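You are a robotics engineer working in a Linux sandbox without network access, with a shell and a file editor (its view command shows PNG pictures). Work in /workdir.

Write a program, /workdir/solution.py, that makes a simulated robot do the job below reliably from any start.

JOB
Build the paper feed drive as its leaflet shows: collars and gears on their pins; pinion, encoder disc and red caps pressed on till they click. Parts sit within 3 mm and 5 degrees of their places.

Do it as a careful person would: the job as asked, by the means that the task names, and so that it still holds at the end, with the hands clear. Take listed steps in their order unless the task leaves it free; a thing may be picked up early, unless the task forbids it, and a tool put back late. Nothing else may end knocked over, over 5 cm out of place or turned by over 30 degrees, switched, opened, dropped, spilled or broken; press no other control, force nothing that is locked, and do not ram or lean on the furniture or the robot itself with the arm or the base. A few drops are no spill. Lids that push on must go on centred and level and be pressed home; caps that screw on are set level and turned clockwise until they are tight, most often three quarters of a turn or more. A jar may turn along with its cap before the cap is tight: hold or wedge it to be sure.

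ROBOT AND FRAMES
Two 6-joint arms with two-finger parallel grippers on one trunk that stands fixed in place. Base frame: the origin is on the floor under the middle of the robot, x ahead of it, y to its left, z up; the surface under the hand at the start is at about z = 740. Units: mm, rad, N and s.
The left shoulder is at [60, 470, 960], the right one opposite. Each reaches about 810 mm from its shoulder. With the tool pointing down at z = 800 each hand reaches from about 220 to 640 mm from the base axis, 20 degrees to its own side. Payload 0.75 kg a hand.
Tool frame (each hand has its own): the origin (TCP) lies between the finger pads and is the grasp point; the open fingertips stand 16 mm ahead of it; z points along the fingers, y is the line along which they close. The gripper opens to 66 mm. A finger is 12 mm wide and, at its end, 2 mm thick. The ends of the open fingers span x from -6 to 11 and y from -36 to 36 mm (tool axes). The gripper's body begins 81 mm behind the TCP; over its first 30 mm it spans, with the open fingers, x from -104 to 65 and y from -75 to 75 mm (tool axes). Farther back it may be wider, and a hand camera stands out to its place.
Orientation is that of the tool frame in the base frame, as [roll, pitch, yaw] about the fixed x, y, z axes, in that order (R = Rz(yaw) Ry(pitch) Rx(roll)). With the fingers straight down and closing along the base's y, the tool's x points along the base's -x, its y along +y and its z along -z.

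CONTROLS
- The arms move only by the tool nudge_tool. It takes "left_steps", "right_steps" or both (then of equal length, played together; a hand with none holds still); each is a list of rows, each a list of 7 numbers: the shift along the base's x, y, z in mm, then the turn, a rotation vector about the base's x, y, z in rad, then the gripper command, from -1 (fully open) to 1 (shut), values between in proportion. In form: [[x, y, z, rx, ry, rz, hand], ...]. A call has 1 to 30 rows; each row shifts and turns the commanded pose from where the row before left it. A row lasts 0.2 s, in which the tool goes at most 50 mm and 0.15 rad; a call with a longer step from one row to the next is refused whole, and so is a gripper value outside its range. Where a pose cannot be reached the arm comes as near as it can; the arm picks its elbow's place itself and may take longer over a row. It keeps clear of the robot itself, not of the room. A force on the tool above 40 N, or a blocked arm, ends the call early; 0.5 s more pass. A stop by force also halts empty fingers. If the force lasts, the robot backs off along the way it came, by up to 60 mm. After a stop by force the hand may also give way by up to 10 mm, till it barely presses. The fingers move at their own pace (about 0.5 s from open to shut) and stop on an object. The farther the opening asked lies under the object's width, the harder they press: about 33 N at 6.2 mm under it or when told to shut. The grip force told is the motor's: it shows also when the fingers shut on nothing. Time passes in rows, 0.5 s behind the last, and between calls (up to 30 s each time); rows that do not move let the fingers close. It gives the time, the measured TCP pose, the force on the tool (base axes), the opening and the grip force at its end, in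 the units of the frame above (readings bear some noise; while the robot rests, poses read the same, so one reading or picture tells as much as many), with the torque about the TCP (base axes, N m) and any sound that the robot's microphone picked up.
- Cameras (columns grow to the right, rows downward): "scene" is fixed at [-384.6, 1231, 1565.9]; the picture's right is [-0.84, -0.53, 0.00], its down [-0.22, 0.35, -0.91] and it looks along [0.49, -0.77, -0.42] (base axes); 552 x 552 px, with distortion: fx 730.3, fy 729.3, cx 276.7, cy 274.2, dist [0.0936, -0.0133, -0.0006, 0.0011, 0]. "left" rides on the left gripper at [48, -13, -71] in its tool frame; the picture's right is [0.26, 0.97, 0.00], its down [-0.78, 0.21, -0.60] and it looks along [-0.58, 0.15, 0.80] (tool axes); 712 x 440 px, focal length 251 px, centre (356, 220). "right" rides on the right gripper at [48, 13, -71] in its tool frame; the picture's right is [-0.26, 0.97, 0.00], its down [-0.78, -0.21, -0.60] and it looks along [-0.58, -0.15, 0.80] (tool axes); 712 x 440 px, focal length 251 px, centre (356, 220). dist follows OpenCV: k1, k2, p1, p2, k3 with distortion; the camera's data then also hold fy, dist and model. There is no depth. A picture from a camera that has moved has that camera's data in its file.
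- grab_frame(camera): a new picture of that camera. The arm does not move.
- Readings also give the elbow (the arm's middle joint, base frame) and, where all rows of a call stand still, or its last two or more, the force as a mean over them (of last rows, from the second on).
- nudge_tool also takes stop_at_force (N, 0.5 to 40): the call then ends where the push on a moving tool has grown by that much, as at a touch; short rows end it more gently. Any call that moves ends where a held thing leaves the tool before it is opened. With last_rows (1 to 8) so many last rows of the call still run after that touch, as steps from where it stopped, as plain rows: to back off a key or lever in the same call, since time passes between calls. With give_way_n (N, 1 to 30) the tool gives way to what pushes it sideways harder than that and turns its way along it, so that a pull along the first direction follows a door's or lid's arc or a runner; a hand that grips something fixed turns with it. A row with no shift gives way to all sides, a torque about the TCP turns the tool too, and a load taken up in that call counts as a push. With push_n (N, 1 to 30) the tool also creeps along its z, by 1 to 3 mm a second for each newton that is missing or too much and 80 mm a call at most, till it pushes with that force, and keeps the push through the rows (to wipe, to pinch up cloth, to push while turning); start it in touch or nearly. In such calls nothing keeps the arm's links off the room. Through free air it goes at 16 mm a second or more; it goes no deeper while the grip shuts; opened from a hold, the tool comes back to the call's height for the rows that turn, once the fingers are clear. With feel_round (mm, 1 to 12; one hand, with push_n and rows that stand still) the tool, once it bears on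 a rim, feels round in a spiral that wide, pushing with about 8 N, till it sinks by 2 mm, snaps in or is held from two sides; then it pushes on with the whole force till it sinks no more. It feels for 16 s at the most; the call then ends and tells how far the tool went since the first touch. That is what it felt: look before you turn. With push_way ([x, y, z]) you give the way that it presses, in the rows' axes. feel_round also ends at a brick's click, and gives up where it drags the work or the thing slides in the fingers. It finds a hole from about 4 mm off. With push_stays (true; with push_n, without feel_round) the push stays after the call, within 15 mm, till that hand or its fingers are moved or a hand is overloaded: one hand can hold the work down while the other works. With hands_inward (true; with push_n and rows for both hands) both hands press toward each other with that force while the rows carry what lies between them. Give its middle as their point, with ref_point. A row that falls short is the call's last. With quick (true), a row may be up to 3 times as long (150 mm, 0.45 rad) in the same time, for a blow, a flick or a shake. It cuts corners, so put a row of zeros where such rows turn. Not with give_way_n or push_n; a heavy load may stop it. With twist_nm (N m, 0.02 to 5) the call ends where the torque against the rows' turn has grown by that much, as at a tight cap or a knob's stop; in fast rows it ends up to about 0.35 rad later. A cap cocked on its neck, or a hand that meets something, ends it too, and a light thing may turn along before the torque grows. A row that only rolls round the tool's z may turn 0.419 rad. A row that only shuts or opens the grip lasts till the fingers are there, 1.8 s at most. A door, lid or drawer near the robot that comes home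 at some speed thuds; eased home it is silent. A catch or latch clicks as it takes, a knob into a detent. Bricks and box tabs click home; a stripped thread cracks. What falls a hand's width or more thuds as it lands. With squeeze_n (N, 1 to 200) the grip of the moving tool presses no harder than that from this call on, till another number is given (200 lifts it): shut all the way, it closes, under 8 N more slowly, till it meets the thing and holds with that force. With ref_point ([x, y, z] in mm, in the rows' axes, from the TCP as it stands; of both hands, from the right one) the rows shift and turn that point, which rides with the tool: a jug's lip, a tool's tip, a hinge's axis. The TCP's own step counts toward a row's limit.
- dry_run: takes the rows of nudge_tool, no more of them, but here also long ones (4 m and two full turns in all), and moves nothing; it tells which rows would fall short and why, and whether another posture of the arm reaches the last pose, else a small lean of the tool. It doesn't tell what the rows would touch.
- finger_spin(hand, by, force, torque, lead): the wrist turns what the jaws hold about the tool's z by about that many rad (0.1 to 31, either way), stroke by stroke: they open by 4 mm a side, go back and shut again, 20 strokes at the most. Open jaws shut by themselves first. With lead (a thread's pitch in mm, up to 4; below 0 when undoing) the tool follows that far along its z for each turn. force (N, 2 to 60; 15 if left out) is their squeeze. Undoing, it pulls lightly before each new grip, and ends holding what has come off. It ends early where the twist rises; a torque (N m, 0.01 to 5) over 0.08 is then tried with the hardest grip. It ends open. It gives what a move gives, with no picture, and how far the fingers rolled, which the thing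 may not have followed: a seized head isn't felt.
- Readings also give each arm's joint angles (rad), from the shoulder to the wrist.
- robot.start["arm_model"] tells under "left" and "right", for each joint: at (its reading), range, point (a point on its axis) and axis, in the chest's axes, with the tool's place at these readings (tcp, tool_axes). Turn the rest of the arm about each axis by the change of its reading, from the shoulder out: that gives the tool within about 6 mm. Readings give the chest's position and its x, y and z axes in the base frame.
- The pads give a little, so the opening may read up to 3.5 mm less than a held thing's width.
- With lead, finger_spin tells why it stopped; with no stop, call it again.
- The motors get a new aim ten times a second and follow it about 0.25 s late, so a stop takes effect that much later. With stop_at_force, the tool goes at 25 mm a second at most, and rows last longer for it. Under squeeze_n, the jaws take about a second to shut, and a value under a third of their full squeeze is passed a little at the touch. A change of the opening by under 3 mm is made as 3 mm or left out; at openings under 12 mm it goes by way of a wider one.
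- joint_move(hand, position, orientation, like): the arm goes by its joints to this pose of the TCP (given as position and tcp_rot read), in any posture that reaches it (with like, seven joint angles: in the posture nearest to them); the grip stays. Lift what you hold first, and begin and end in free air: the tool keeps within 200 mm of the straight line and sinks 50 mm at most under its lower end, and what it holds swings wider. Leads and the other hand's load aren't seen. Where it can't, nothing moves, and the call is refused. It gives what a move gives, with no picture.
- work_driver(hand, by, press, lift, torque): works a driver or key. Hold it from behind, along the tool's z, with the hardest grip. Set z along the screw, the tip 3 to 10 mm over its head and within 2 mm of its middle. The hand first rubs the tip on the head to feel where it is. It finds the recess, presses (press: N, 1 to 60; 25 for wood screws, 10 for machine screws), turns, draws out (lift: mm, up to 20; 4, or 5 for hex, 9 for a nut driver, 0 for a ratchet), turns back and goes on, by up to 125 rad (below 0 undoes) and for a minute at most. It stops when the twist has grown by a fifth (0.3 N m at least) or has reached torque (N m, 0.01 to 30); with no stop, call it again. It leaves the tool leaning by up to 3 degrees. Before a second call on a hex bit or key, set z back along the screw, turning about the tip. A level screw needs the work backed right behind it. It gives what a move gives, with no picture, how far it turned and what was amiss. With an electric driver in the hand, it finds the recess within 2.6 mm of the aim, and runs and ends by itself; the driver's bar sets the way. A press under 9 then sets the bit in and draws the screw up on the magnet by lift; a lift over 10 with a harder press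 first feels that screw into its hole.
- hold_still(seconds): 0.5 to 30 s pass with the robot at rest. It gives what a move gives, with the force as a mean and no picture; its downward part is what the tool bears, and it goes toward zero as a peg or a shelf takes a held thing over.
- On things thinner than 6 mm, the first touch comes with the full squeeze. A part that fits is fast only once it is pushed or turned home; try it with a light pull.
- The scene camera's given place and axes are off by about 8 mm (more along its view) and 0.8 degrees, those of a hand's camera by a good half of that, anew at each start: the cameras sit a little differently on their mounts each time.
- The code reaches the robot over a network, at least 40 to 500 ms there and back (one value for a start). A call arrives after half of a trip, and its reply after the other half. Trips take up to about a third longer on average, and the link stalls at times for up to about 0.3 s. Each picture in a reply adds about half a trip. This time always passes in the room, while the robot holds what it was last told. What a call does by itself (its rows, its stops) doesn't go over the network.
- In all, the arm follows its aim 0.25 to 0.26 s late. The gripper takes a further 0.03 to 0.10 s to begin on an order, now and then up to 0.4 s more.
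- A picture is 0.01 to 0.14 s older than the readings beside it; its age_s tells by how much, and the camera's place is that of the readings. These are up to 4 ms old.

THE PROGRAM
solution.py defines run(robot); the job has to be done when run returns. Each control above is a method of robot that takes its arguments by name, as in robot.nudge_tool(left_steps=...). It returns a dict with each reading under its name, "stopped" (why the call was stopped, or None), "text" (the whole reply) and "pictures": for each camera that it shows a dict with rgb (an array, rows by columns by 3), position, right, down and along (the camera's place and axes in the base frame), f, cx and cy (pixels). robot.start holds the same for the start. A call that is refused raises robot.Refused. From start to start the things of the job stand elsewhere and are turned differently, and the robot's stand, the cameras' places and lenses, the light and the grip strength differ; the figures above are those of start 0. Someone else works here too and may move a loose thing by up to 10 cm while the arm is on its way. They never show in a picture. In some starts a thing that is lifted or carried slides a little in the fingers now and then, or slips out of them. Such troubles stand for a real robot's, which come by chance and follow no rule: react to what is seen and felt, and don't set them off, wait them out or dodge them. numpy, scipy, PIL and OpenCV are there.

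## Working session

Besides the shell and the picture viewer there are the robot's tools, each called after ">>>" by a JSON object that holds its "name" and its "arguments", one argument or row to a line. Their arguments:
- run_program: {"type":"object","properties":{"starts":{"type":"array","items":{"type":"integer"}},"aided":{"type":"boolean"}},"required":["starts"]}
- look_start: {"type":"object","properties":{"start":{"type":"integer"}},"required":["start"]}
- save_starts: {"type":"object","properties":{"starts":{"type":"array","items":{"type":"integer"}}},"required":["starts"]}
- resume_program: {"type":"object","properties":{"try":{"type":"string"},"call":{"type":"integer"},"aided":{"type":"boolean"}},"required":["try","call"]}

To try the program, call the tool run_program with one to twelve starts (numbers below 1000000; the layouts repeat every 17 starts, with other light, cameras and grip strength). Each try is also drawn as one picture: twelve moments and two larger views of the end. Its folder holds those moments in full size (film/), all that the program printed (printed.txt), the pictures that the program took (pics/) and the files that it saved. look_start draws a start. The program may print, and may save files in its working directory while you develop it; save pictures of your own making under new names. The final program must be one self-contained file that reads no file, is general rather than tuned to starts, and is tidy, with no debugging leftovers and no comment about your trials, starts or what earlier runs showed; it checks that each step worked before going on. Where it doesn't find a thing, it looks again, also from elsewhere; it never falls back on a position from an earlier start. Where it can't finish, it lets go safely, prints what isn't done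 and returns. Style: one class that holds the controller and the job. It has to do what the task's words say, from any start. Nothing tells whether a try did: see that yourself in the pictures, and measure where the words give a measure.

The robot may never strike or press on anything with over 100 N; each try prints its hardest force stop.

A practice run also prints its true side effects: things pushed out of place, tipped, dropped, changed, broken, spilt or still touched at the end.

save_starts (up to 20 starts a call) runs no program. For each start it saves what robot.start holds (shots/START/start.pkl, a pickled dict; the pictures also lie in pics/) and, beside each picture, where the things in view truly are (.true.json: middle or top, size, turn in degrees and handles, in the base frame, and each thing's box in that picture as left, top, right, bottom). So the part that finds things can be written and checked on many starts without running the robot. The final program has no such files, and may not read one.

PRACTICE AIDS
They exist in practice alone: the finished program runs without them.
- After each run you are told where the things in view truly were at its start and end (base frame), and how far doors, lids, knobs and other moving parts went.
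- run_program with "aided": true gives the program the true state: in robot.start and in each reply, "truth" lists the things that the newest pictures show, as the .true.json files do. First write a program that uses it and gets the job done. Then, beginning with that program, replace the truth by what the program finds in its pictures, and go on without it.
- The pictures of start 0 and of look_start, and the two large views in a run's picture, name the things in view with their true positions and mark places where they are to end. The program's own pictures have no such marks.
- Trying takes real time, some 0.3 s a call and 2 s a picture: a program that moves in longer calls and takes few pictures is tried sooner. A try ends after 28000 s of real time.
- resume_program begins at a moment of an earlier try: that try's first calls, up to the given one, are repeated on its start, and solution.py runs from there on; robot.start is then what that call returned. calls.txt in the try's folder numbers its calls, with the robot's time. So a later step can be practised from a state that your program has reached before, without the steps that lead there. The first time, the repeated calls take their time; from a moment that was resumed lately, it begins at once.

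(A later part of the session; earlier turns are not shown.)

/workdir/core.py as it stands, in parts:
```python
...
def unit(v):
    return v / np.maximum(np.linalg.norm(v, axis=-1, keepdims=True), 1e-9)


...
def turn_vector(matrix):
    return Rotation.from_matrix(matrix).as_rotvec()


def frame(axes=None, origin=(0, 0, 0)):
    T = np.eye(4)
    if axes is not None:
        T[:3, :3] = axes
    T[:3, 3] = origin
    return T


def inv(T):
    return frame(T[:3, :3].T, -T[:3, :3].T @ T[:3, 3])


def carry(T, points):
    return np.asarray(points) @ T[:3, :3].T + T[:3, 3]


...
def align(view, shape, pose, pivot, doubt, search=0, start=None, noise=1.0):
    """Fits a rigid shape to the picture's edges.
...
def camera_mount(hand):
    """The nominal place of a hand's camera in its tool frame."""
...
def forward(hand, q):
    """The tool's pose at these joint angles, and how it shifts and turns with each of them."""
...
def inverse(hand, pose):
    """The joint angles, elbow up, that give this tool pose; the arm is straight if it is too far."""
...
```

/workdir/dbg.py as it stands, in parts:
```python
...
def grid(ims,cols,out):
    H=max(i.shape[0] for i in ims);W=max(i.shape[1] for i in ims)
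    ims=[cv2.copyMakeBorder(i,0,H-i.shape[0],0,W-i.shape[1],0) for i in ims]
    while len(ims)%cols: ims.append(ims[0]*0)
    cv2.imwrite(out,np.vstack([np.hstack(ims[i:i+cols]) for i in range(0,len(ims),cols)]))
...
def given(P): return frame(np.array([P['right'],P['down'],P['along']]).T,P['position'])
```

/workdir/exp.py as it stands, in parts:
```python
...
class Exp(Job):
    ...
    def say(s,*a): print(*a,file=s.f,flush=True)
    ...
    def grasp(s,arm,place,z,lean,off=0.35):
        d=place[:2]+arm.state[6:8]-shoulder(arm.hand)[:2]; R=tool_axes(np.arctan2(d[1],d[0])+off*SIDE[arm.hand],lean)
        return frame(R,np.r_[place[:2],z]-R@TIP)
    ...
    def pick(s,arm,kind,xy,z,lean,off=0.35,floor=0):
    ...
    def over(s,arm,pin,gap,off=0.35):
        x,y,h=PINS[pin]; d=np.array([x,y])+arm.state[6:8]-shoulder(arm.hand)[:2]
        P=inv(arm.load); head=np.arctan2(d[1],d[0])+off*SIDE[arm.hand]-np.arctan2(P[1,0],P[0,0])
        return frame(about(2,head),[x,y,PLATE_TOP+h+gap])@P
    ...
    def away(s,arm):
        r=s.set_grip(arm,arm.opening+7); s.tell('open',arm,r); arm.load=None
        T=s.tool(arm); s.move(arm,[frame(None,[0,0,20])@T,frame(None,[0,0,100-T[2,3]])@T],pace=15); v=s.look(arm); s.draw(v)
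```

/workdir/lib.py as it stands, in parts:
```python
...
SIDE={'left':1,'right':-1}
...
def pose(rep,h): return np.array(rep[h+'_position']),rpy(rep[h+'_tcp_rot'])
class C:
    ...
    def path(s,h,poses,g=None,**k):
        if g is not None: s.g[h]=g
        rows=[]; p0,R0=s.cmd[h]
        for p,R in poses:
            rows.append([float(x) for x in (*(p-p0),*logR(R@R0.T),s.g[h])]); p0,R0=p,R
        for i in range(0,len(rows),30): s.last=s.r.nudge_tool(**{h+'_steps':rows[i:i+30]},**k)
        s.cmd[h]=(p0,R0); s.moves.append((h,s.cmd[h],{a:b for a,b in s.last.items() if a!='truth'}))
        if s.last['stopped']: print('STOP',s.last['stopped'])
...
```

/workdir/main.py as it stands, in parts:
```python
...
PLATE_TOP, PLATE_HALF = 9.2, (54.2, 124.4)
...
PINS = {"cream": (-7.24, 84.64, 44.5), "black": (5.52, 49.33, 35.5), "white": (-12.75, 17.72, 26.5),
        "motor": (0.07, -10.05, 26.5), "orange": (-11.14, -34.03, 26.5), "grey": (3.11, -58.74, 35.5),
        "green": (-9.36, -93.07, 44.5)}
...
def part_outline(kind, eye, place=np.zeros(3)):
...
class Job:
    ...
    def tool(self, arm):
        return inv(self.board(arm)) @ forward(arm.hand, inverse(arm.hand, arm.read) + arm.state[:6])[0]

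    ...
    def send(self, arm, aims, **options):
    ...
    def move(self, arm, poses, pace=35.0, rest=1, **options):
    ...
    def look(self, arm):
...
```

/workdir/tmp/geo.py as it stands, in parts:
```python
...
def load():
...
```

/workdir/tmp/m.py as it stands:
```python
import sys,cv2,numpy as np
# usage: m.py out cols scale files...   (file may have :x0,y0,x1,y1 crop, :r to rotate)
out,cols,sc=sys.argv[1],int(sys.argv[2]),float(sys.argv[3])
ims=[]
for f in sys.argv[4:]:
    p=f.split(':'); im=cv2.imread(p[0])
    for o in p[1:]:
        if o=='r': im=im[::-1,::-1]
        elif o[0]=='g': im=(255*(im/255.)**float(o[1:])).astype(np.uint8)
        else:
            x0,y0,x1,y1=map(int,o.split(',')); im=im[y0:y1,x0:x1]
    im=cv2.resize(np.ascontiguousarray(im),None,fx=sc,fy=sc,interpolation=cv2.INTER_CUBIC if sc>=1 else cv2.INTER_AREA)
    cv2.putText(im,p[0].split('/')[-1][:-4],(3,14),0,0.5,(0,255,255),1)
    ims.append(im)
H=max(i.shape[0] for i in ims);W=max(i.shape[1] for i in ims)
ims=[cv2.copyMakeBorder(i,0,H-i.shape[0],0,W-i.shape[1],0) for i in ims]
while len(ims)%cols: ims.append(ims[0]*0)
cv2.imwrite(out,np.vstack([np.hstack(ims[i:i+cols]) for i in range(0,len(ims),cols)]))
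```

View /workdir/tmp/a.png

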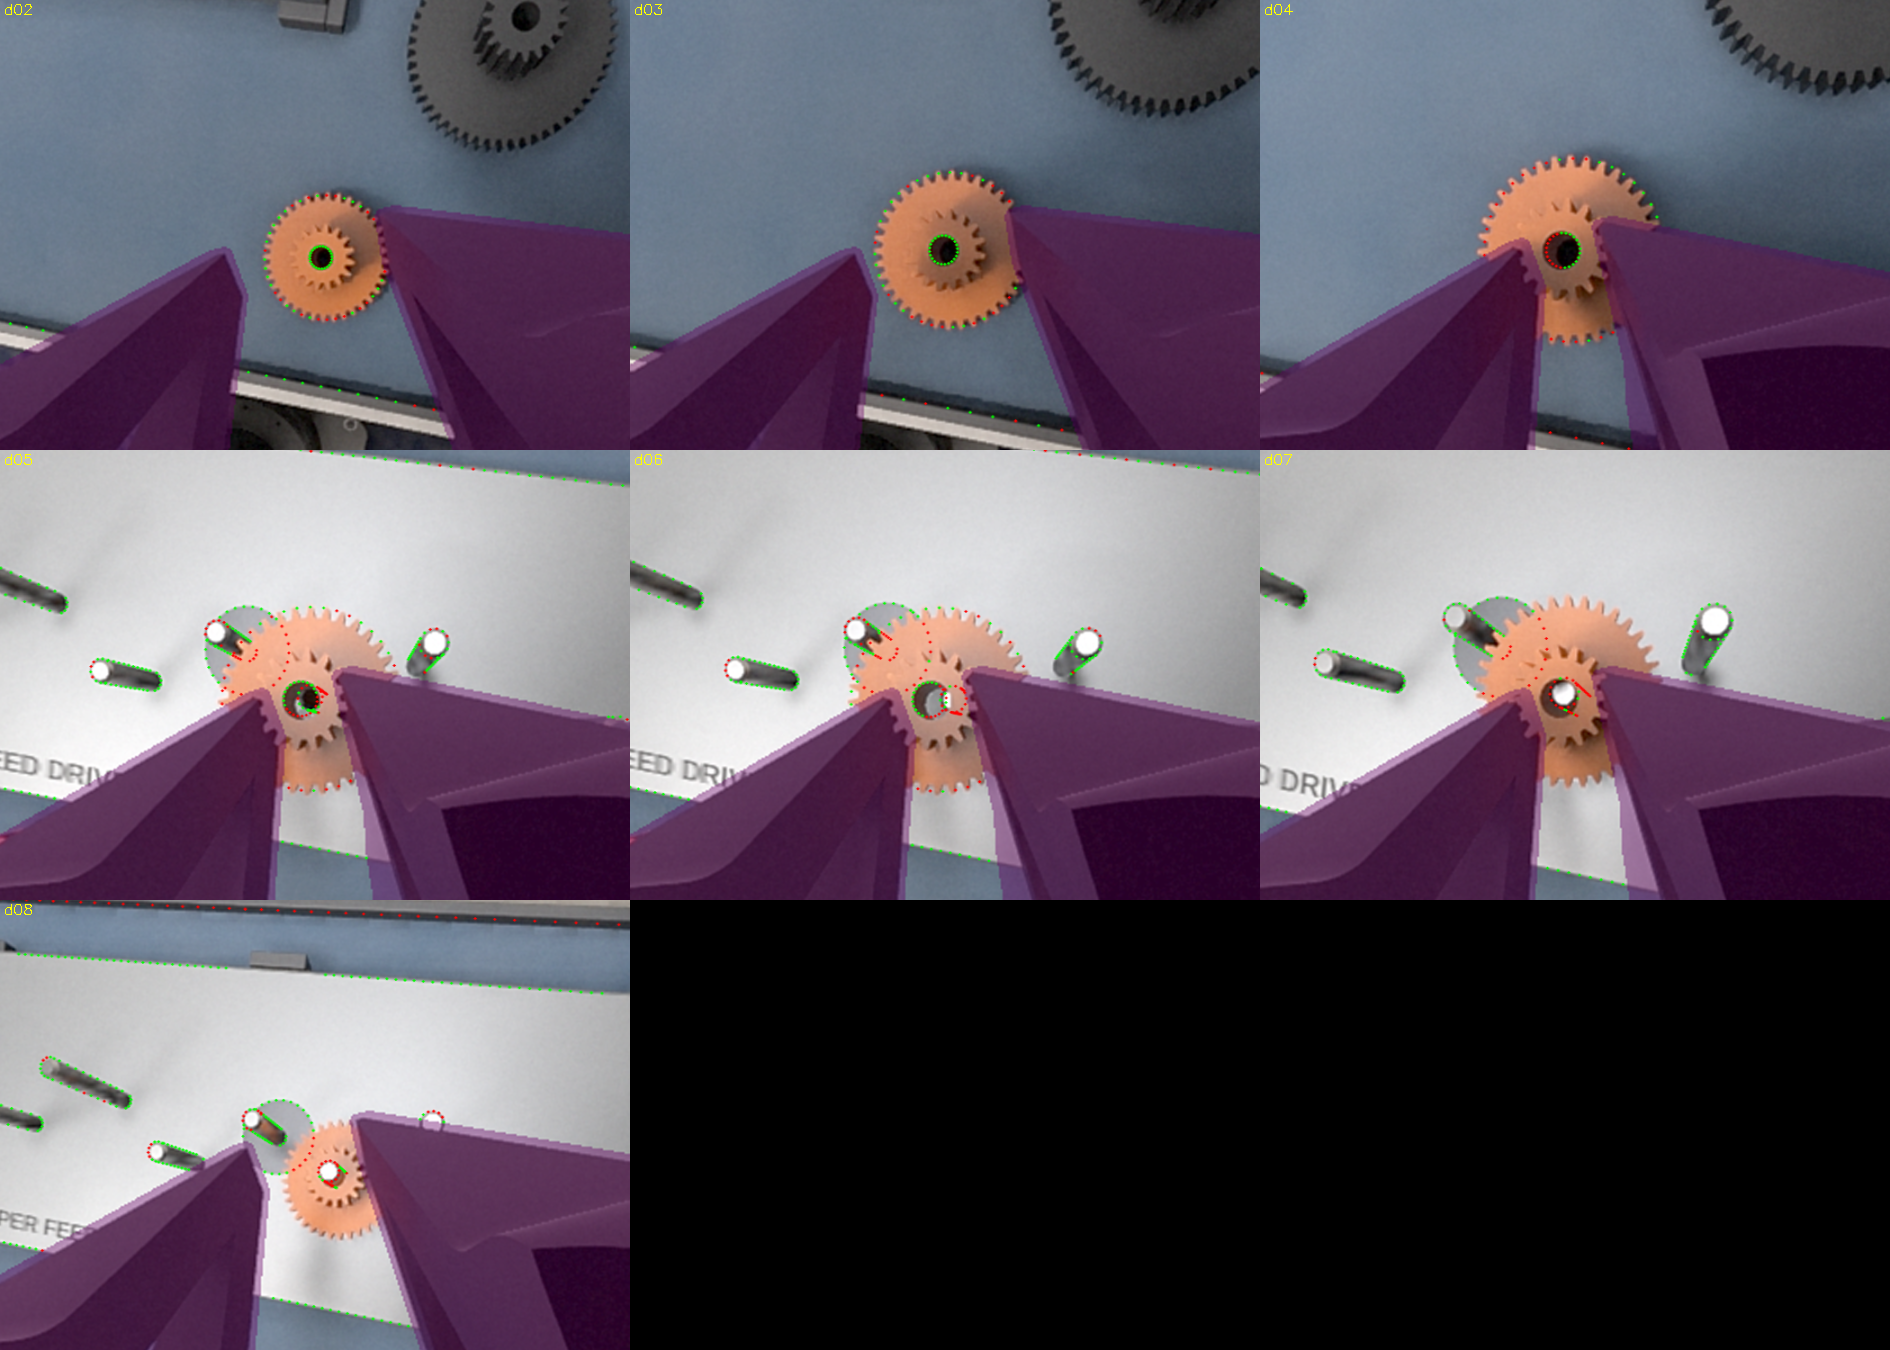

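```bash
cd /workdir
cat > solution.py <<'EOF'
import sys; sys.path.insert(0,'/workdir')
from exp import *
def run(robot):
    s=Exp(robot,[525,-20,746]); L,R=s.arms['left'],s.arms['right']
    s.move(L,[s.grasp(L,np.array([-130,380,0]),200,0.4)])
    s.move(R,[s.grasp(R,np.array([-60,-100,0]),130,0.5)]); s.look(R)
    s.pick(R,'orange gear',(401,-157),11,0.5)
    def off(pin,tag):
        T=s.tool(R)@R.load; d=T[:3,3]-[*PINS[pin][:2],PLATE_TOP+PINS[pin][2]]; s.say('  ',tag,d,np.degrees(T[:2,2]),R.force); return d
    def see():
        v=Job.look(s,R)
        f=align(v,lambda e:part_outline(R.kind,e),inv(R.mount)@R.load,[0,0,14],[1,1,.3,.01,.01,1e-4],search=6,noise=2); R.load=R.mount@f.pose
    R.load=R.load
    for pin in ['orange','motor','grey','white','green','orange','black','motor','grey','white','orange','green']:
        s.say(pin); T=s.over(R,pin,10); U=s.tool(R)
        s.move(R,[frame(None,[0,0,85-U[2,3]])@U,frame(None,[0,0,85-T[2,3]])@T,T]); off(pin,'hover'); see(); off(pin,'seen ')
        s.move(R,[s.over(R,pin,2.5)],rest=2); off(pin,'low  '); see(); d=off(pin,'seen ')
        s.move(R,[s.over(R,pin,-7)],pace=3,rest=2,give=None) if 0 else None
        keep=R.droop.copy(); s.move(R,[s.over(R,pin,-7)],pace=3,rest=2); R.droop=keep; off(pin,'down '); see(); d=off(pin,'seen ')
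        for k in range(4):
            if d[2]<-3: break
            u=-unit(np.r_[d[:2],0]); n=np.linalg.norm(d[:2])+1.5; A=R.aim.copy()
            s.send(R,[frame(None,u*n*i/4)@A for i in (1,2,3,4,4,4)]); off(pin,'slide'); see(); d=off(pin,'seen ')
    s.say(carry(R.load,[0,0,18])); s.away(R)
EOF
```

```text
(no output)
```

>>> {"name": "run_program", "arguments": {
  "starts": [0]
}}

```text
start 0: the program ran to its end; ended at 193 s after 156 calls; force stops 0; side effects: none; picture: runs/010_start0/film.png
truly, at the start (base frame, mm): white gear middle [391.0, -246.0, 755.0], turned 90.0 degrees; black gear middle [466.0, -196.0, 755.0], turned 8.0 degrees; short collar middle [476.0, 147.0, 750.0], turned 32.0 degrees; cream gear middle [550.0, 160.0, 755.0], turned -90.0 degrees; tall collar middle [565.0, 290.0, 749.0], turned -122.0 degrees; orange gear middle [401.0, -157.0, 755.0], turned -95.0 degrees; grey gear middle [562.0, 235.0, 755.0], turned -90.0 degrees; short collar middle [407.0, 251.0, 750.0], turned -25.0 degrees; green gear middle [534.0, -292.0, 755.0], turned -18.0 degrees; tall collar middle [441.0, 178.0, 755.0], turned -19.0 degrees; motor pinion middle [511.0, 240.0, 755.0], turned 9.0 degrees; encoder disc middle [432.0, 100.0, 753.0], turned -83.0 degrees; retaining cap middle [542.0, -221.0, 752.0], turned 164.0 degrees; retaining cap middle [423.0, 216.0, 752.0], turned -16.0 degrees; retaining cap middle [467.0, 227.0, 752.0], turned -155.0 degrees; retaining cap middle [406.0, 164.0, 752.0], turned 38.0 degrees
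truly, at the end (base frame, mm): white gear middle [391.0, -246.0, 755.0], turned 90.0 degrees; black gear middle [466.0, -196.0, 755.0], turned 8.0 degrees; short collar middle [476.0, 147.0, 750.0], turned 32.0 degrees; cream gear middle [550.0, 160.0, 755.0], turned -90.0 degrees; tall collar middle [565.0, 290.0, 749.0], turned -122.0 degrees; orange gear middle [510.0, -115.0, 805.0], turned -83.0 degrees; grey gear middle [562.0, 235.0, 755.0], turned -90.0 degrees; short collar middle [407.0, 251.0, 750.0], turned -25.0 degrees; green gear middle [534.0, -292.0, 755.0], turned -18.0 degrees; tall collar middle [441.0, 178.0, 755.0], turned -19.0 degrees; motor pinion middle [511.0, 240.0, 755.0], turned 9.0 degrees; encoder disc middle [432.0, 100.0, 753.0], turned -83.0 degrees; retaining cap middle [542.0, -221.0, 752.0], turned 164.0 degrees; retaining cap middle [423.0, 216.0, 752.0], turned -16.0 degrees; retaining cap middle [467.0, 227.0, 752.0], turned -155.0 degrees; retaining cap middle [406.0, 164.0, 752.0], turned 38.0 degrees
```

```bash
cd /workdir && tail -n +19 runs/010_start0/out.txt
```

```text
orange
   hover [-3.14 -6.01  2.04] [0.09 1.24] [-7.3 -7.5  4.4]
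   seen  [-5.51 -4.41  2.11] [0.13 1.28] [-7.3 -7.5  4.4]
   low   [3.49 3.34 5.47] [-0.28 -0.54] [-10.2 -10.9   2.5]
   seen  [1.71 3.53 4.96] [-0.2  -0.41] [-10.2 -10.9   2.5]
   down  [5.05 4.31 2.  ] [-1.44 -0.74] [7.1 6.8 7.8]
   seen  [3.23 4.34 1.68] [-1.42 -0.52] [7.1 6.8 7.8]
   slide [-0.9  -2.06 -2.71] [-0.96 -0.22] [5.4 7.3 4.5]
   seen  [-2.43 -1.85 -3.1 ] [-1.05 -0.17] [5.4 7.3 4.5]
motor
   hover [-2.76 -2.01  4.79] [0.08 0.74] [-6.7 -7.   3.6]
   seen  [-4.18 -1.96  4.59] [0.04 0.79] [-6.7 -7.   3.6]
   low   [1.6  2.63 5.28] [-0.16 -0.65] [-11.4 -10.4   4. ]
   seen  [0.03 3.08 5.19] [-0.22 -0.54] [-11.4 -10.4   4. ]
   down  [4.13 5.43 4.34] [-1.3  -0.85] [ 0.9  3.4 10. ]
   seen  [2.95 5.75 3.9 ] [-1.36 -0.83] [ 0.9  3.4 10. ]
   slide [0.75 2.07 2.95] [-1.36 -1.21] [ 9.8 13.3  7.8]
   seen  [-0.85  2.45  2.34] [-1.45 -1.12] [ 9.8 13.3  7.8]
   slide [-0.69  1.04  2.49] [-1.39 -1.26] [ 9.4 11.8  8.5]
   seen  [-2.    1.19  2.13] [-1.44 -1.13] [ 9.4 11.8  8.5]
   slide [-0.67  0.47  2.34] [-1.25 -1.26] [3.9 7.5 8. ]
   seen  [-2.13  0.8   2.02] [-1.26 -1.1 ] [3.9 7.5 8. ]
   slide [-0.66  0.11  2.22] [-1.08 -1.26] [-5.6 -1.6  9.4]
   seen  [-2.07  0.25  2.08] [-1.17 -1.11] [-5.6 -1.6  9.4]
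grey
   hover [1.26 0.54 8.83] [-0.25  0.06] [-2.8 -2.6  2.7]
   seen  [-0.85  0.04  7.9 ] [-0.18  0.45] [-2.8 -2.6  2.7]
   low   [1.42 0.35 5.8 ] [-0.07 -0.18] [-0.3  0.3  4.5]
   seen  [-0.21  0.55  5.26] [-0.18 -0.03] [-0.3  0.3  4.5]
   down  [3.04 1.62 1.9 ] [-0.89 -0.67] [ 1.4  0.6 10.4]
   seen  [1.71 2.07 1.51] [-0.83 -0.54] [ 1.4  0.6 10.4]
   slide [3.51 2.11 1.79] [-1.23 -0.94] [ 9.9 11.4  7.7]
   seen  [2.03 2.22 1.55] [-1.31 -0.8 ] [ 9.9 11.4  7.7]
   slide [-2.01 -2.03 -3.23] [-0.8 -0.6] [10.7 10.9  2.4]
   seen  [-3.92 -2.01 -3.66] [-0.82 -0.46] [10.7 10.9  2.4]
white
   hover [-0.99  0.67 10.46] [-0.37 -0.12] [0.4 1.  4.3]
   seen  [-2.17  0.77 10.14] [-0.43  0.03] [0.4 1.  4.3]
   low   [-0.54  1.44  3.35] [ 0.   -0.09] [-11.4 -14.5   2.9]
   seen  [-1.73  1.86  2.74] [-0.06  0.1 ] [-11.4 -14.5   2.9]
   down  [2.72 4.5  2.9 ] [-0.93 -0.95] [ 3.   5.  11.2]
   seen  [1.28 5.07 2.65] [-1.01 -0.81] [ 3.   5.  11.2]
   slide [-0.66  1.94  1.79] [-1.15 -1.12] [10.1 13.7  8.5]
   seen  [-2.25  1.85  1.48] [-1.17 -0.97] [10.1 13.7  8.5]
   slide [-1.13  1.59  1.65] [-0.92 -1.07] [-1.   2.3  8.5]
   seen  [-2.61  1.51  1.27] [-1.04 -0.91] [-1.   2.3  8.5]
   slide [-0.84  0.9   1.83] [-0.86 -1.03] [-4.9 -1.4  9.1]
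   seen  [-3.01  0.96  1.32] [-0.85 -0.88] [-4.9 -1.4  9.1]
   slide [-0.92  0.46  1.65] [-0.46 -0.88] [-12.5  -8.8  11.5]
   seen  [-2.92  0.66  1.26] [-0.55 -0.75] [-12.5  -8.8  11.5]
green
   hover [ 0.78 -1.68  2.04] [0.35 0.38] [ 8.5  8.6 -1.1]
   seen  [-1.21 -1.54  1.32] [0.36 0.58] [ 8.5  8.6 -1.1]
   low   [ 0.46 -1.96  2.66] [0.24 0.2 ] [ 8.7  8.5 -6.7]
   seen  [-1.4  -1.66  2.16] [0.19 0.3 ] [ 8.7  8.5 -6.7]
   down  [2.71 1.75 2.39] [-0.72 -0.7 ] [-6.4 -5.7  9.5]
   seen  [1.19 1.77 1.88] [-0.71 -0.54] [-6.4 -5.7  9.5]
   slide [3.21 2.2  1.92] [-1.07 -0.97] [8.2 7.3 7.6]
   seen  [1.75 2.64 1.78] [-1.13 -0.86] [8.2 7.3 7.6]
   slide [0.63 0.28 1.69] [-1.13 -1.15] [9.9 9.7 4.4]
   seen  [-1.12  0.4   1.13] [-1.17 -1.02] [9.9 9.7 4.4]
   slide [0.29 0.18 1.69] [-1.1  -1.13] [3.5 4.5 4.7]
   seen  [-1.41  0.23  1.08] [-1.12 -0.99] [3.5 4.5 4.7]
   slide [ 0.   -0.07  1.6 ] [-0.85 -1.12] [-6.6 -4.9  5.1]
   seen  [-1.58  0.1   1.07] [-0.84 -0.94] [-6.6 -4.9  5.1]
orange
   hover [-3.83 -1.78  8.62] [0.51 0.22] [-9.4 -9.8  4.1]
   seen  [-5.11 -1.4   8.45] [0.35 0.36] [-9.4 -9.8  4.1]
   low   [3.43 3.14 7.42] [-0.5  -0.57] [-11.8 -12.2   2.5]
   seen  [1.47 3.34 7.17] [-0.51 -0.41] [-11.8 -12.2   2.5]
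   down  [4.67 3.72 2.37] [-1.14 -1.06] [-3.6 -4.4  9. ]
   seen  [2.66 3.79 1.97] [-1.15 -0.91] [-3.6 -4.4  9. ]
   slide [2.17 1.74 1.99] [-1.31 -1.22] [11.2 11.8  6.6]
   seen  [0.22 1.81 1.55] [-1.38 -1.03] [11.2 11.8  6.6]
   slide [-1.71 -1.52 -1.84] [-0.9  -0.82] [ 9.1 10.   3.5]
   seen  [-3.13 -1.63 -2.45] [-0.95 -0.68] [ 9.1 10.   3.5]
   slide [-1.53 -1.77 -4.25] [-0.51 -0.54] [-7.9 -7.1  4.5]
   seen  [-3.08 -1.58 -4.74] [-0.55 -0.38] [-7.9 -7.1  4.5]
black
   hover [-1.45 -3.11  3.47] [0.26 0.6 ] [-16.1 -19.7   2. ]
   seen  [-3.07 -2.69  2.64] [0.21 0.72] [-16.1 -19.7   2. ]
   low   [3.04 2.85 7.28] [-0.65 -1.07] [7.  8.6 2.1]
   seen  [1.18 3.33 6.35] [-0.68 -0.82] [7.  8.6 2.1]
   down  [3.61 2.57 2.34] [-0.98 -0.64] [5.4 6.3 8.6]
   seen  [1.97 2.98 2.15] [-1.06 -0.58] [5.4 6.3 8.6]
   slide [0.7  0.39 1.72] [-1.08 -0.77] [13.  17.3  6.9]
   seen  [-1.01  0.39  1.43] [-1.04 -0.69] [13.  17.3  6.9]
   slide [ 0.2  -0.03  1.66] [-0.93 -0.67] [-2.4 -2.2  6.1]
   seen  [-1.27 -0.14  1.47] [-0.93 -0.57] [-2.4 -2.2  6.1]
   slide [-0.04 -0.58  1.43] [-0.5  -0.47] [-14.4 -14.8   7.2]
   seen  [-1.58 -0.44  1.31] [-0.62 -0.34] [-14.4 -14.8   7.2]
   slide [1.85 0.44 1.37] [-0.43 -0.32] [-16.  -16.6   7.4]
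   seen  [-0.22  0.76  1.11] [-0.44 -0.18] [-16.  -16.6   7.4]
motor
   hover [ 0.25 -2.05 11.69] [-0.02  0.39] [0.4 0.2 4. ]
   seen  [-1.62 -1.97 11.73] [0.01 0.55] [0.4 0.2 4. ]
   low   [0.89 0.04 4.4 ] [ 0.   -0.05] [ -9.2 -11.4   3.6]
   seen  [-0.8   0.34  3.96] [-0.05  0.03] [ -9.2 -11.4   3.6]
   down  [3.56 2.57 1.92] [-0.92 -0.49] [-3.4 -2.6  9.7]
   seen  [1.67 2.83 1.5 ] [-0.89 -0.39] [-3.4 -2.6  9.7]
   slide [3.71 2.95 1.72] [-1.27 -1.  ] [12.9 13.5  5.7]
   seen  [2.21 3.13 1.36] [-1.33 -0.91] [12.9 13.5  5.7]
   slide [-1.96 -1.73 -3.8 ] [-0.8  -0.76] [11.6 12.5  2.4]
   seen  [-3.25 -1.81 -4.33] [-0.91 -0.59] [11.6 12.5  2.4]
grey
   hover [2.18 0.75 9.62] [-0.22 -0.13] [2.9 3.3 3.7]
   seen  [1.1  1.35 9.38] [-0.3  -0.05] [2.9 3.3 3.7]
   low   [ 0.69 -0.26  3.75] [ 0.05 -0.33] [-0.3 -0.7  2.6]
   seen  [-0.04  0.27  2.54] [ 0.02 -0.02] [-0.3 -0.7  2.6]
   down  [2.76 0.79 2.08] [-0.54 -0.39] [ 1.4  0.6 10.2]
   seen  [1.75 1.5  1.72] [-0.63 -0.25] [ 1.4  0.6 10.2]
   slide [3.59 1.62 2.  ] [-1.   -0.67] [8.  7.3 8.8]
   seen  [1.84 1.88 1.54] [-1.   -0.54] [8.  7.3 8.8]
   slide [-1.98 -0.63 -1.12] [-0.73 -0.58] [7.8 7.3 4.8]
   seen  [-3.4  -0.36 -1.68] [-0.76 -0.43] [7.8 7.3 4.8]
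   slide [-1.39 -0.82 -2.77] [-0.51 -0.44] [-7.7 -6.3  4.5]
   seen  [-2.66 -0.22 -3.15] [-0.51 -0.32] [-7.7 -6.3  4.5]
white
   hover [-4.05 -1.11  5.87] [0.48 0.31] [ -8.4 -10.5   3.6]
   seen  [-5.21 -1.42  4.34] [0.44 0.48] [ -8.4 -10.5   3.6]
   low   [2.21 1.94 6.37] [-0.25 -0.4 ] [-12.3 -13.8   3.3]
   seen  [0.39 1.6  6.22] [-0.33 -0.24] [-12.3 -13.8   3.3]
   down  [4.75 2.57 1.77] [-1.14 -0.74] [ 7.6 10.1  9.1]
   seen  [2.33 2.83 1.55] [-1.17 -0.58] [ 7.6 10.1  9.1]
   slide [1.4  0.88 1.53] [-1.24 -0.86] [ 7.9 10.2  6.6]
   seen  [-0.3   0.93  0.99] [-1.24 -0.78] [ 7.9 10.2  6.6]
   slide [-1.48 -1.24 -1.71] [-0.71 -0.67] [8.  9.4 3.3]
   seen  [-4.11 -1.84 -2.29] [-0.81 -0.48] [8.  9.4 3.3]
   slide [-1.63 -1.84 -5.45] [-0.12 -0.14] [ -9.8 -11.6   4.7]
   seen  [-3.42 -1.76 -5.82] [-0.18 -0.01] [ -9.8 -11.6   4.7]
orange
   hover [ 0.7  -1.52 13.44] [-0.35  0.02] [2.2 2.1 4.9]
   seen  [ 0.16 -1.32 12.07] [-0.39  0.29] [2.2 2.1 4.9]
   low   [0.08 0.47 1.96] [ 0.43 -0.16] [ -9.6 -10.4   2.8]
   seen  [-0.89  1.31  1.78] [0.34 0.03] [ -9.6 -10.4   2.8]
   down  [3.67 4.09 1.77] [-1.01 -0.66] [ 2.1  3.5 11. ]
   seen  [1.52 4.23 1.34] [-1.06 -0.48] [ 2.1  3.5 11. ]
   slide [2.28 3.5  1.71] [-1.41 -1.01] [10.8 11.   7.8]
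   seen  [0.17 3.53 1.16] [-1.45 -0.84] [10.8 11.   7.8]
   slide [-2.31 -1.75 -3.2 ] [-1.12 -0.77] [ 8.3 10.3  2.9]
   seen  [-3.13 -0.94 -3.61] [-1.07 -0.65] [ 8.3 10.3  2.9]
green
   hover [1.84 2.37 3.37] [0.26 0.2 ] [ 3.   2.8 -1.2]
   seen  [1.3  2.57 2.93] [0.17 0.3 ] [ 3.   2.8 -1.2]
   low   [1.65 1.51 3.75] [-0.2  -0.26] [12.  12.  -5.9]
   seen  [1.24 2.32 3.59] [-0.31 -0.15] [12.  12.  -5.9]
   down  [2.05 1.05 1.27] [-0.56 -0.46] [ 0.8  1.6 10.7]
   seen  [1.59 2.19 1.11] [-0.74 -0.32] [ 0.8  1.6 10.7]
   slide [1.48 1.51 0.73] [-1.05 -0.63] [8.2 7.9 7.5]
   seen  [0.39 1.65 0.43] [-1.13 -0.51] [8.2 7.9 7.5]
   slide [-1.26 -1.19 -3.14] [-0.76 -0.41] [8.6 9.6 4.3]
   seen  [-2.06 -1.46 -3.62] [-0.78 -0.28] [8.6 9.6 4.3]
[15.96  0.49 10.96]
open tip [-19.28 -97.2   60.8 ] open 21.0 F [-5.4 -4.1 -0.2] load (array([-10.75, -94.79,  49.83]), array([-0.54, -0.45]))
   | None | ['time: 191.2', "right joints allow a turn about the tool's z of: [5.411, -0.524]"]
 look 491 0.67 [-0.02  0.13 -0.26] [ 0.07  0.03 -0.05]
 drew 4
```

```bash
cd /workdir && ls runs/010_start0/pics/*right.png | wc -l; python3 tmp/m.py tmp/a.png 8 1.4 $(ls runs/010_start0/pics/*right.png | tail -n +5 | awk 'NR%2==1' | head -40 | sed 's/$/:250,80,420,250:g0.7/')
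cat > tmp/k.py <<'EOF'
import sys; sys.path.insert(0,'/workdir')
from dbg import *
from lib import pose
L,M=pickle.load(open('runs/008_start0/log.pkl','rb'))
d=pickle.load(open('shots/0/start.pkl','rb'))
L=[(h,d,d) for h in SIDE]+L
for c,last,r in L:
    p,R=pose(last,c); X=inv(frame(R,p))@given(r['pictures'][c]); print(c,X[:3,3],np.degrees(turn_vector(X[:3,:3]@camera_mount(c)[:3,:3].T)), r['pictures'][c].get('age_s'))
EOF
python3 tmp/k.py
```

```text
76
left [ 46.87 -12.14 -71.78] [ 0.05 -0.01  0.01] 0.033
right [ 49.11  13.2  -71.2 ] [0.1  0.02 0.11] 0.02
left [ 49.41 -13.9  -71.59] [-0.02 -0.04  0.07] 0.036
left [ 49.29 -14.02 -71.68] [-0.09  0.02  0.05] 0.043
left [ 49.68 -13.53 -71.58] [-0.06 -0.03  0.09] 0.041
left [ 49.48 -13.48 -71.92] [0.03 0.01 0.04] 0.049
left [ 49.44 -13.76 -71.4 ] [-0.11 -0.02  0.04] 0.036
left [ 49.4  -13.86 -71.42] [-0.08 -0.02  0.02] 0.044
left [ 49.31 -14.13 -71.39] [-0.14 -0.02  0.  ] 0.019
left [ 49.72 -13.61 -71.61] [-0.04  0.02  0.11] 0.017
left [ 49.45 -13.41 -71.41] [-0.06 -0.05  0.03] 0.025
left [ 49.76 -13.62 -71.99] [-0.05 -0.07  0.01] 0.032
left [ 49.67 -13.55 -71.78] [-0.04  0.03  0.04] 0.03
left [ 49.84 -13.28 -71.85] [ 0.05 -0.01 -0.06] 0.028
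left [ 49.18 -13.86 -71.37] [-0.1   0.01  0.1 ] 0.026
left [ 49.38 -13.53 -71.56] [-0.05 -0.04  0.1 ] 0.033
right [ 47.51  12.12 -71.41] [-0.04  0.05 -0.01] 0.038
right [ 47.53  12.01 -71.61] [-0.03  0.02 -0.03] 0.046
right [ 47.34  11.86 -71.61] [-0.05  0.    0.02] 0.02
right [ 47.43  12.52 -71.58] [0.02 0.02 0.03] 0.051
right [ 47.65  11.97 -71.57] [-0.08 -0.05  0.08] 0.04
right [ 47.2   12.42 -71.68] [0.   0.03 0.07] 0.037
right [ 47.61  12.66 -71.68] [ 0.05 -0.04  0.01] 0.046
right [ 47.37  12.45 -71.58] [-0.02 -0.01  0.08] 0.043
```

View /workdir/tmp/a.png

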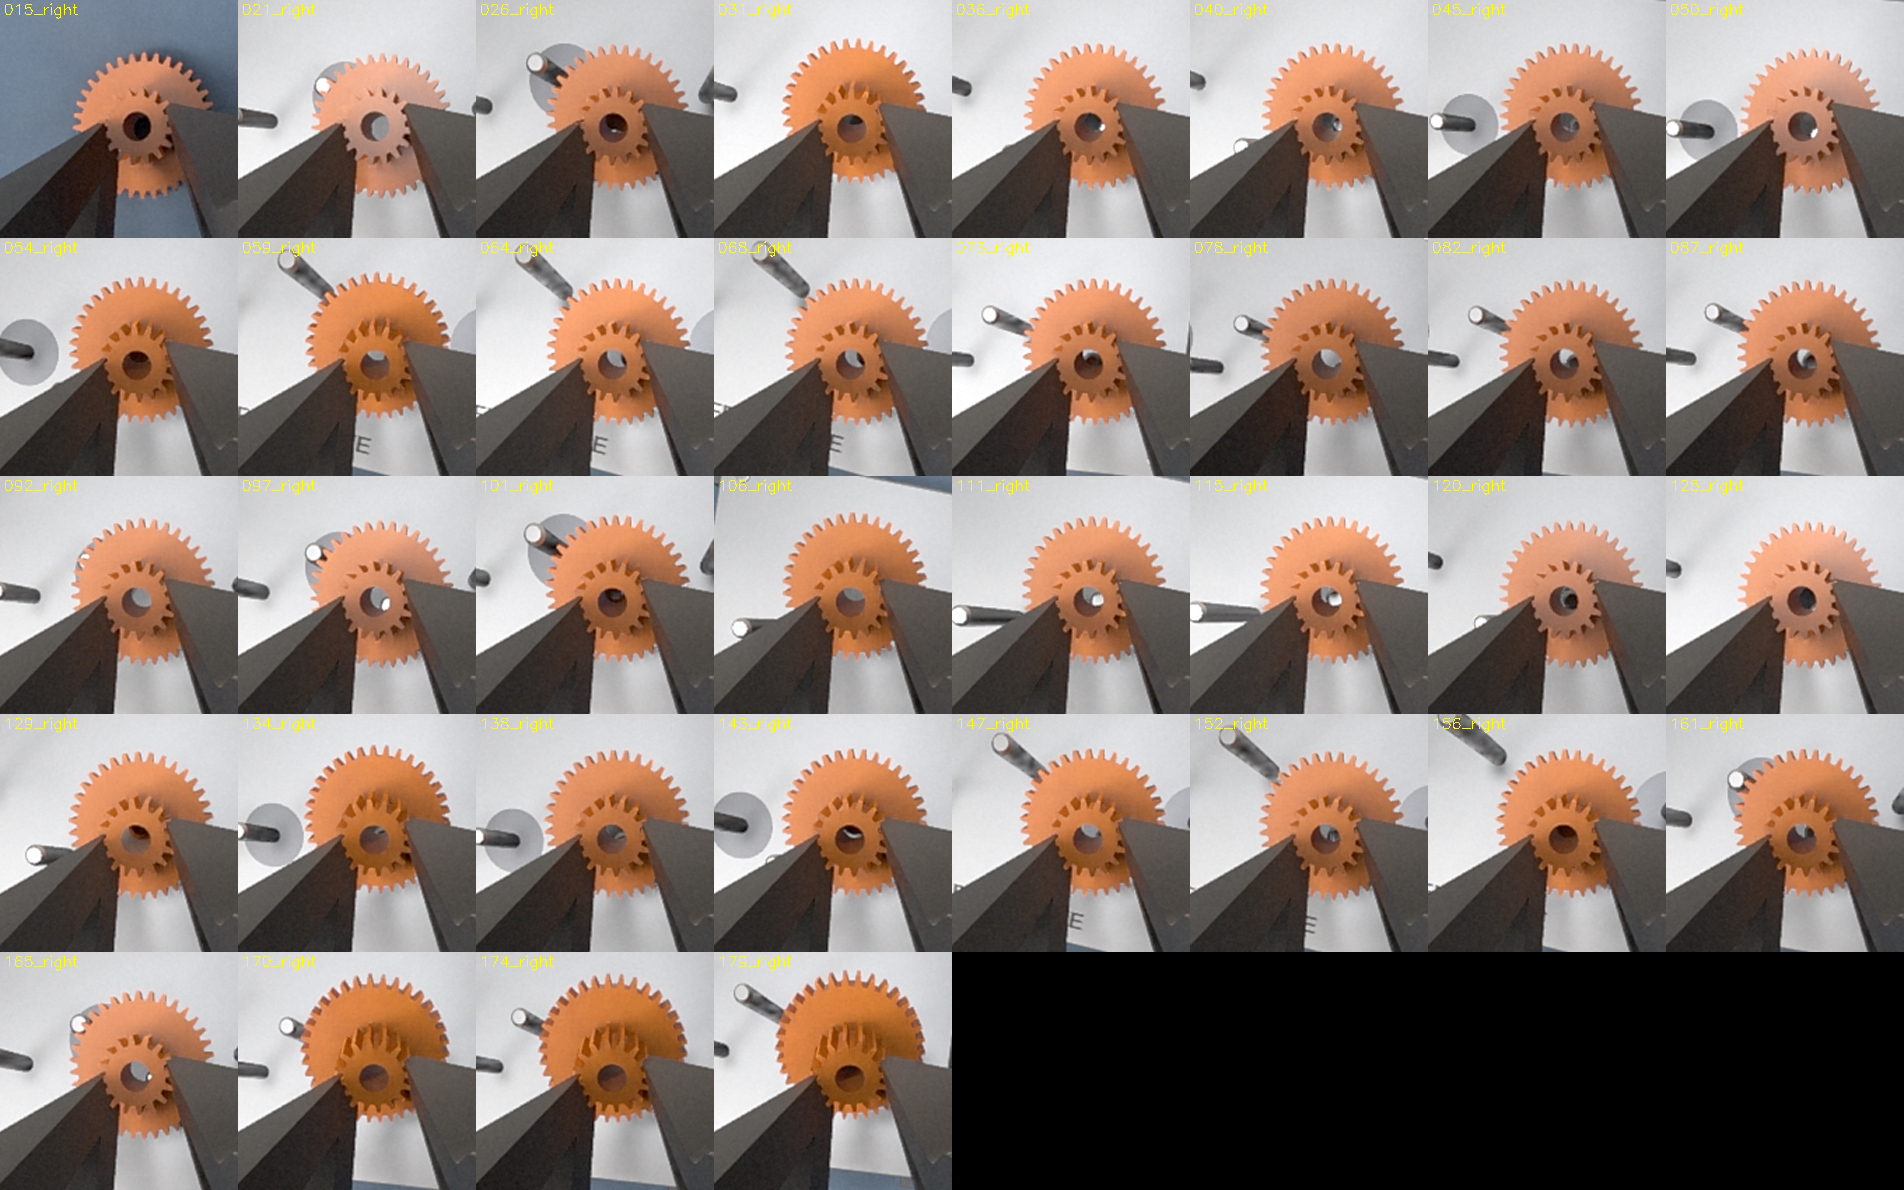

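```bash
cd /workdir
cat > solution.py <<'EOF'
import sys; sys.path.insert(0,'/workdir')
from exp import *
import pickle
def run(robot):
    s=Exp(robot,[525,-20,746]); L,R=s.arms['left'],s.arms['right']; rng=np.random.default_rng(1); log=[]
    s.move(L,[s.grasp(L,np.array([-130,380,0]),200,0.4)])
    for xy,lean in (((-10,-30),0.5),((-120,-200),0.3)):
        s.move(R,[s.grasp(R,np.array([*xy,0]),110,lean)]); q0=inverse('right',R.aim); q=q0.copy()
        for k in range(110):
            mode=rng.integers(4); sc=np.array([.6,1.6,1,1,1,1])*(0.002,0.006,0.012,0.02)[mode]
            new=q+sc*rng.standard_normal(6)*(rng.random(6)<0.7)-0.1*mode*(q-q0)
            n=int(rng.integers(1,5)); rest=int(rng.integers(0,3))
            while np.linalg.norm(forward('right',new)[0][:3,3]-R.aim[:3,3])/n>40: n+=1
            if k%10==9: new=q; n=1
            qs=[q+(new-q)*min(i,n)/n for i in range(1,n+1+rest)]
            r=s.send(R,[forward('right',a)[0] for a in qs] if k%10!=9 else [R.aim]*len(qs)); q=new
            log.append((np.array(qs),{a:b for a,b in r.items() if a.startswith('right') or a=='time'}))
    pickle.dump(log,open('log.pkl','wb'))
EOF
```

```text
(no output)
```

>>> {"name": "run_program", "arguments": {
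  "starts": [0]
}}

```text
start 0: the program ran to its end; ended at 318 s after 223 calls; force stops 0; side effects: none; picture: runs/011_start0/film.png
truly, at the start (base frame, mm): white gear middle [391.0, -246.0, 755.0], turned 90.0 degrees; black gear middle [466.0, -196.0, 755.0], turned 8.0 degrees; short collar middle [476.0, 147.0, 750.0], turned 32.0 degrees; cream gear middle [550.0, 160.0, 755.0], turned -90.0 degrees; tall collar middle [565.0, 290.0, 749.0], turned -122.0 degrees; orange gear middle [401.0, -157.0, 755.0], turned -95.0 degrees; grey gear middle [562.0, 235.0, 755.0], turned -90.0 degrees; short collar middle [407.0, 251.0, 750.0], turned -25.0 degrees; green gear middle [534.0, -292.0, 755.0], turned -18.0 degrees; tall collar middle [441.0, 178.0, 755.0], turned -19.0 degrees; motor pinion middle [511.0, 240.0, 755.0], turned 9.0 degrees; encoder disc middle [432.0, 100.0, 753.0], turned -83.0 degrees; retaining cap middle [542.0, -221.0, 752.0], turned 164.0 degrees; retaining cap middle [423.0, 216.0, 752.0], turned -16.0 degrees; retaining cap middle [467.0, 227.0, 752.0], turned -155.0 degrees; retaining cap middle [406.0, 164.0, 752.0], turned 38.0 degrees
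truly, at the end (base frame, mm): white gear middle [391.0, -246.0, 755.0], turned 90.0 degrees; black gear middle [466.0, -196.0, 755.0], turned 8.0 degrees; short collar middle [476.0, 147.0, 750.0], turned 32.0 degrees; cream gear middle [550.0, 160.0, 755.0], turned -90.0 degrees; tall collar middle [565.0, 290.0, 749.0], turned -122.0 degrees; orange gear middle [401.0, -157.0, 755.0], turned -95.0 degrees; grey gear middle [562.0, 235.0, 755.0], turned -90.0 degrees; short collar middle [407.0, 251.0, 750.0], turned -25.0 degrees; green gear middle [534.0, -292.0, 755.0], turned -18.0 degrees; tall collar middle [441.0, 178.0, 755.0], turned -19.0 degrees; motor pinion middle [511.0, 240.0, 755.0], turned 9.0 degrees; encoder disc middle [432.0, 100.0, 753.0], turned -83.0 degrees; retaining cap middle [542.0, -221.0, 752.0], turned 164.0 degrees; retaining cap middle [423.0, 216.0, 752.0], turned -16.0 degrees; retaining cap middle [467.0, 227.0, 752.0], turned -155.0 degrees; retaining cap middle [406.0, 164.0, 752.0], turned 38.0 degrees
```

```bash
cd /workdir && cat > tmp/id.py <<'EOF'
import sys; sys.path.insert(0,'/workdir')
from dbg import *
from lib import pose
import matplotlib; matplotlib.use('Agg'); import matplotlib.pyplot as plt
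L=pickle.load(open('runs/011_start0/log.pkl','rb'))
A=np.array([l[0][-1] for l in L]); Q=np.array([inverse('right',frame(pose(l[1],'right')[1],pose(l[1],'right')[0])) for l in L]); Qj=np.array([np.array(l[1]['right_joint angles'])[[0,1,3,4,5,6]] for l in L])
T=np.array([forward('right',q)[1].T@np.r_[np.array(l[1]['right_force'])/1000,l[1]['right_moment']] for q,l in zip(Q,L)])
print('tcp-ik minus joint',((Q-Qj)*1000).mean(0),((Q-Qj)*1000).std(0))
fig,ax=plt.subplots(6,3,figsize=(19,15),gridspec_kw={'width_ratios':[3,1,1]})
for j in range(6):
    s=slice(0,110); ax[j,0].plot((A[s,j]-A[0,j])*1000,'.-',lw=.5); ax[j,0].plot((Qj[s,j]-A[0,j]-(Qj[s,j]-A[s,j]).mean())*1000,'.-',lw=.5); ax[j,0].grid()
    for s in (slice(0,110),slice(110,220)):
        ax[j,1].plot(np.diff(Qj[s,j])*1000,((A-Qj)[s,j]*1000)[1:],'.'); ax[j,1].grid(True); ax[j,2].plot((A-Qj)[s,j]*1000,T[s,j],'.'); ax[j,2].grid(True)
plt.tight_layout(); plt.savefig('tmp/a.png',dpi=90)
EOF
python3 tmp/id.py
```

```text
Traceback (most recent call last):
  File "/workdir/tmp/id.py", line 4, in <module>
    import matplotlib; matplotlib.use('Agg'); import matplotlib.pyplot as plt
    ^^^^^^^^^^^^^^^^^
ModuleNotFoundError: No module named 'matplotlib'
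```

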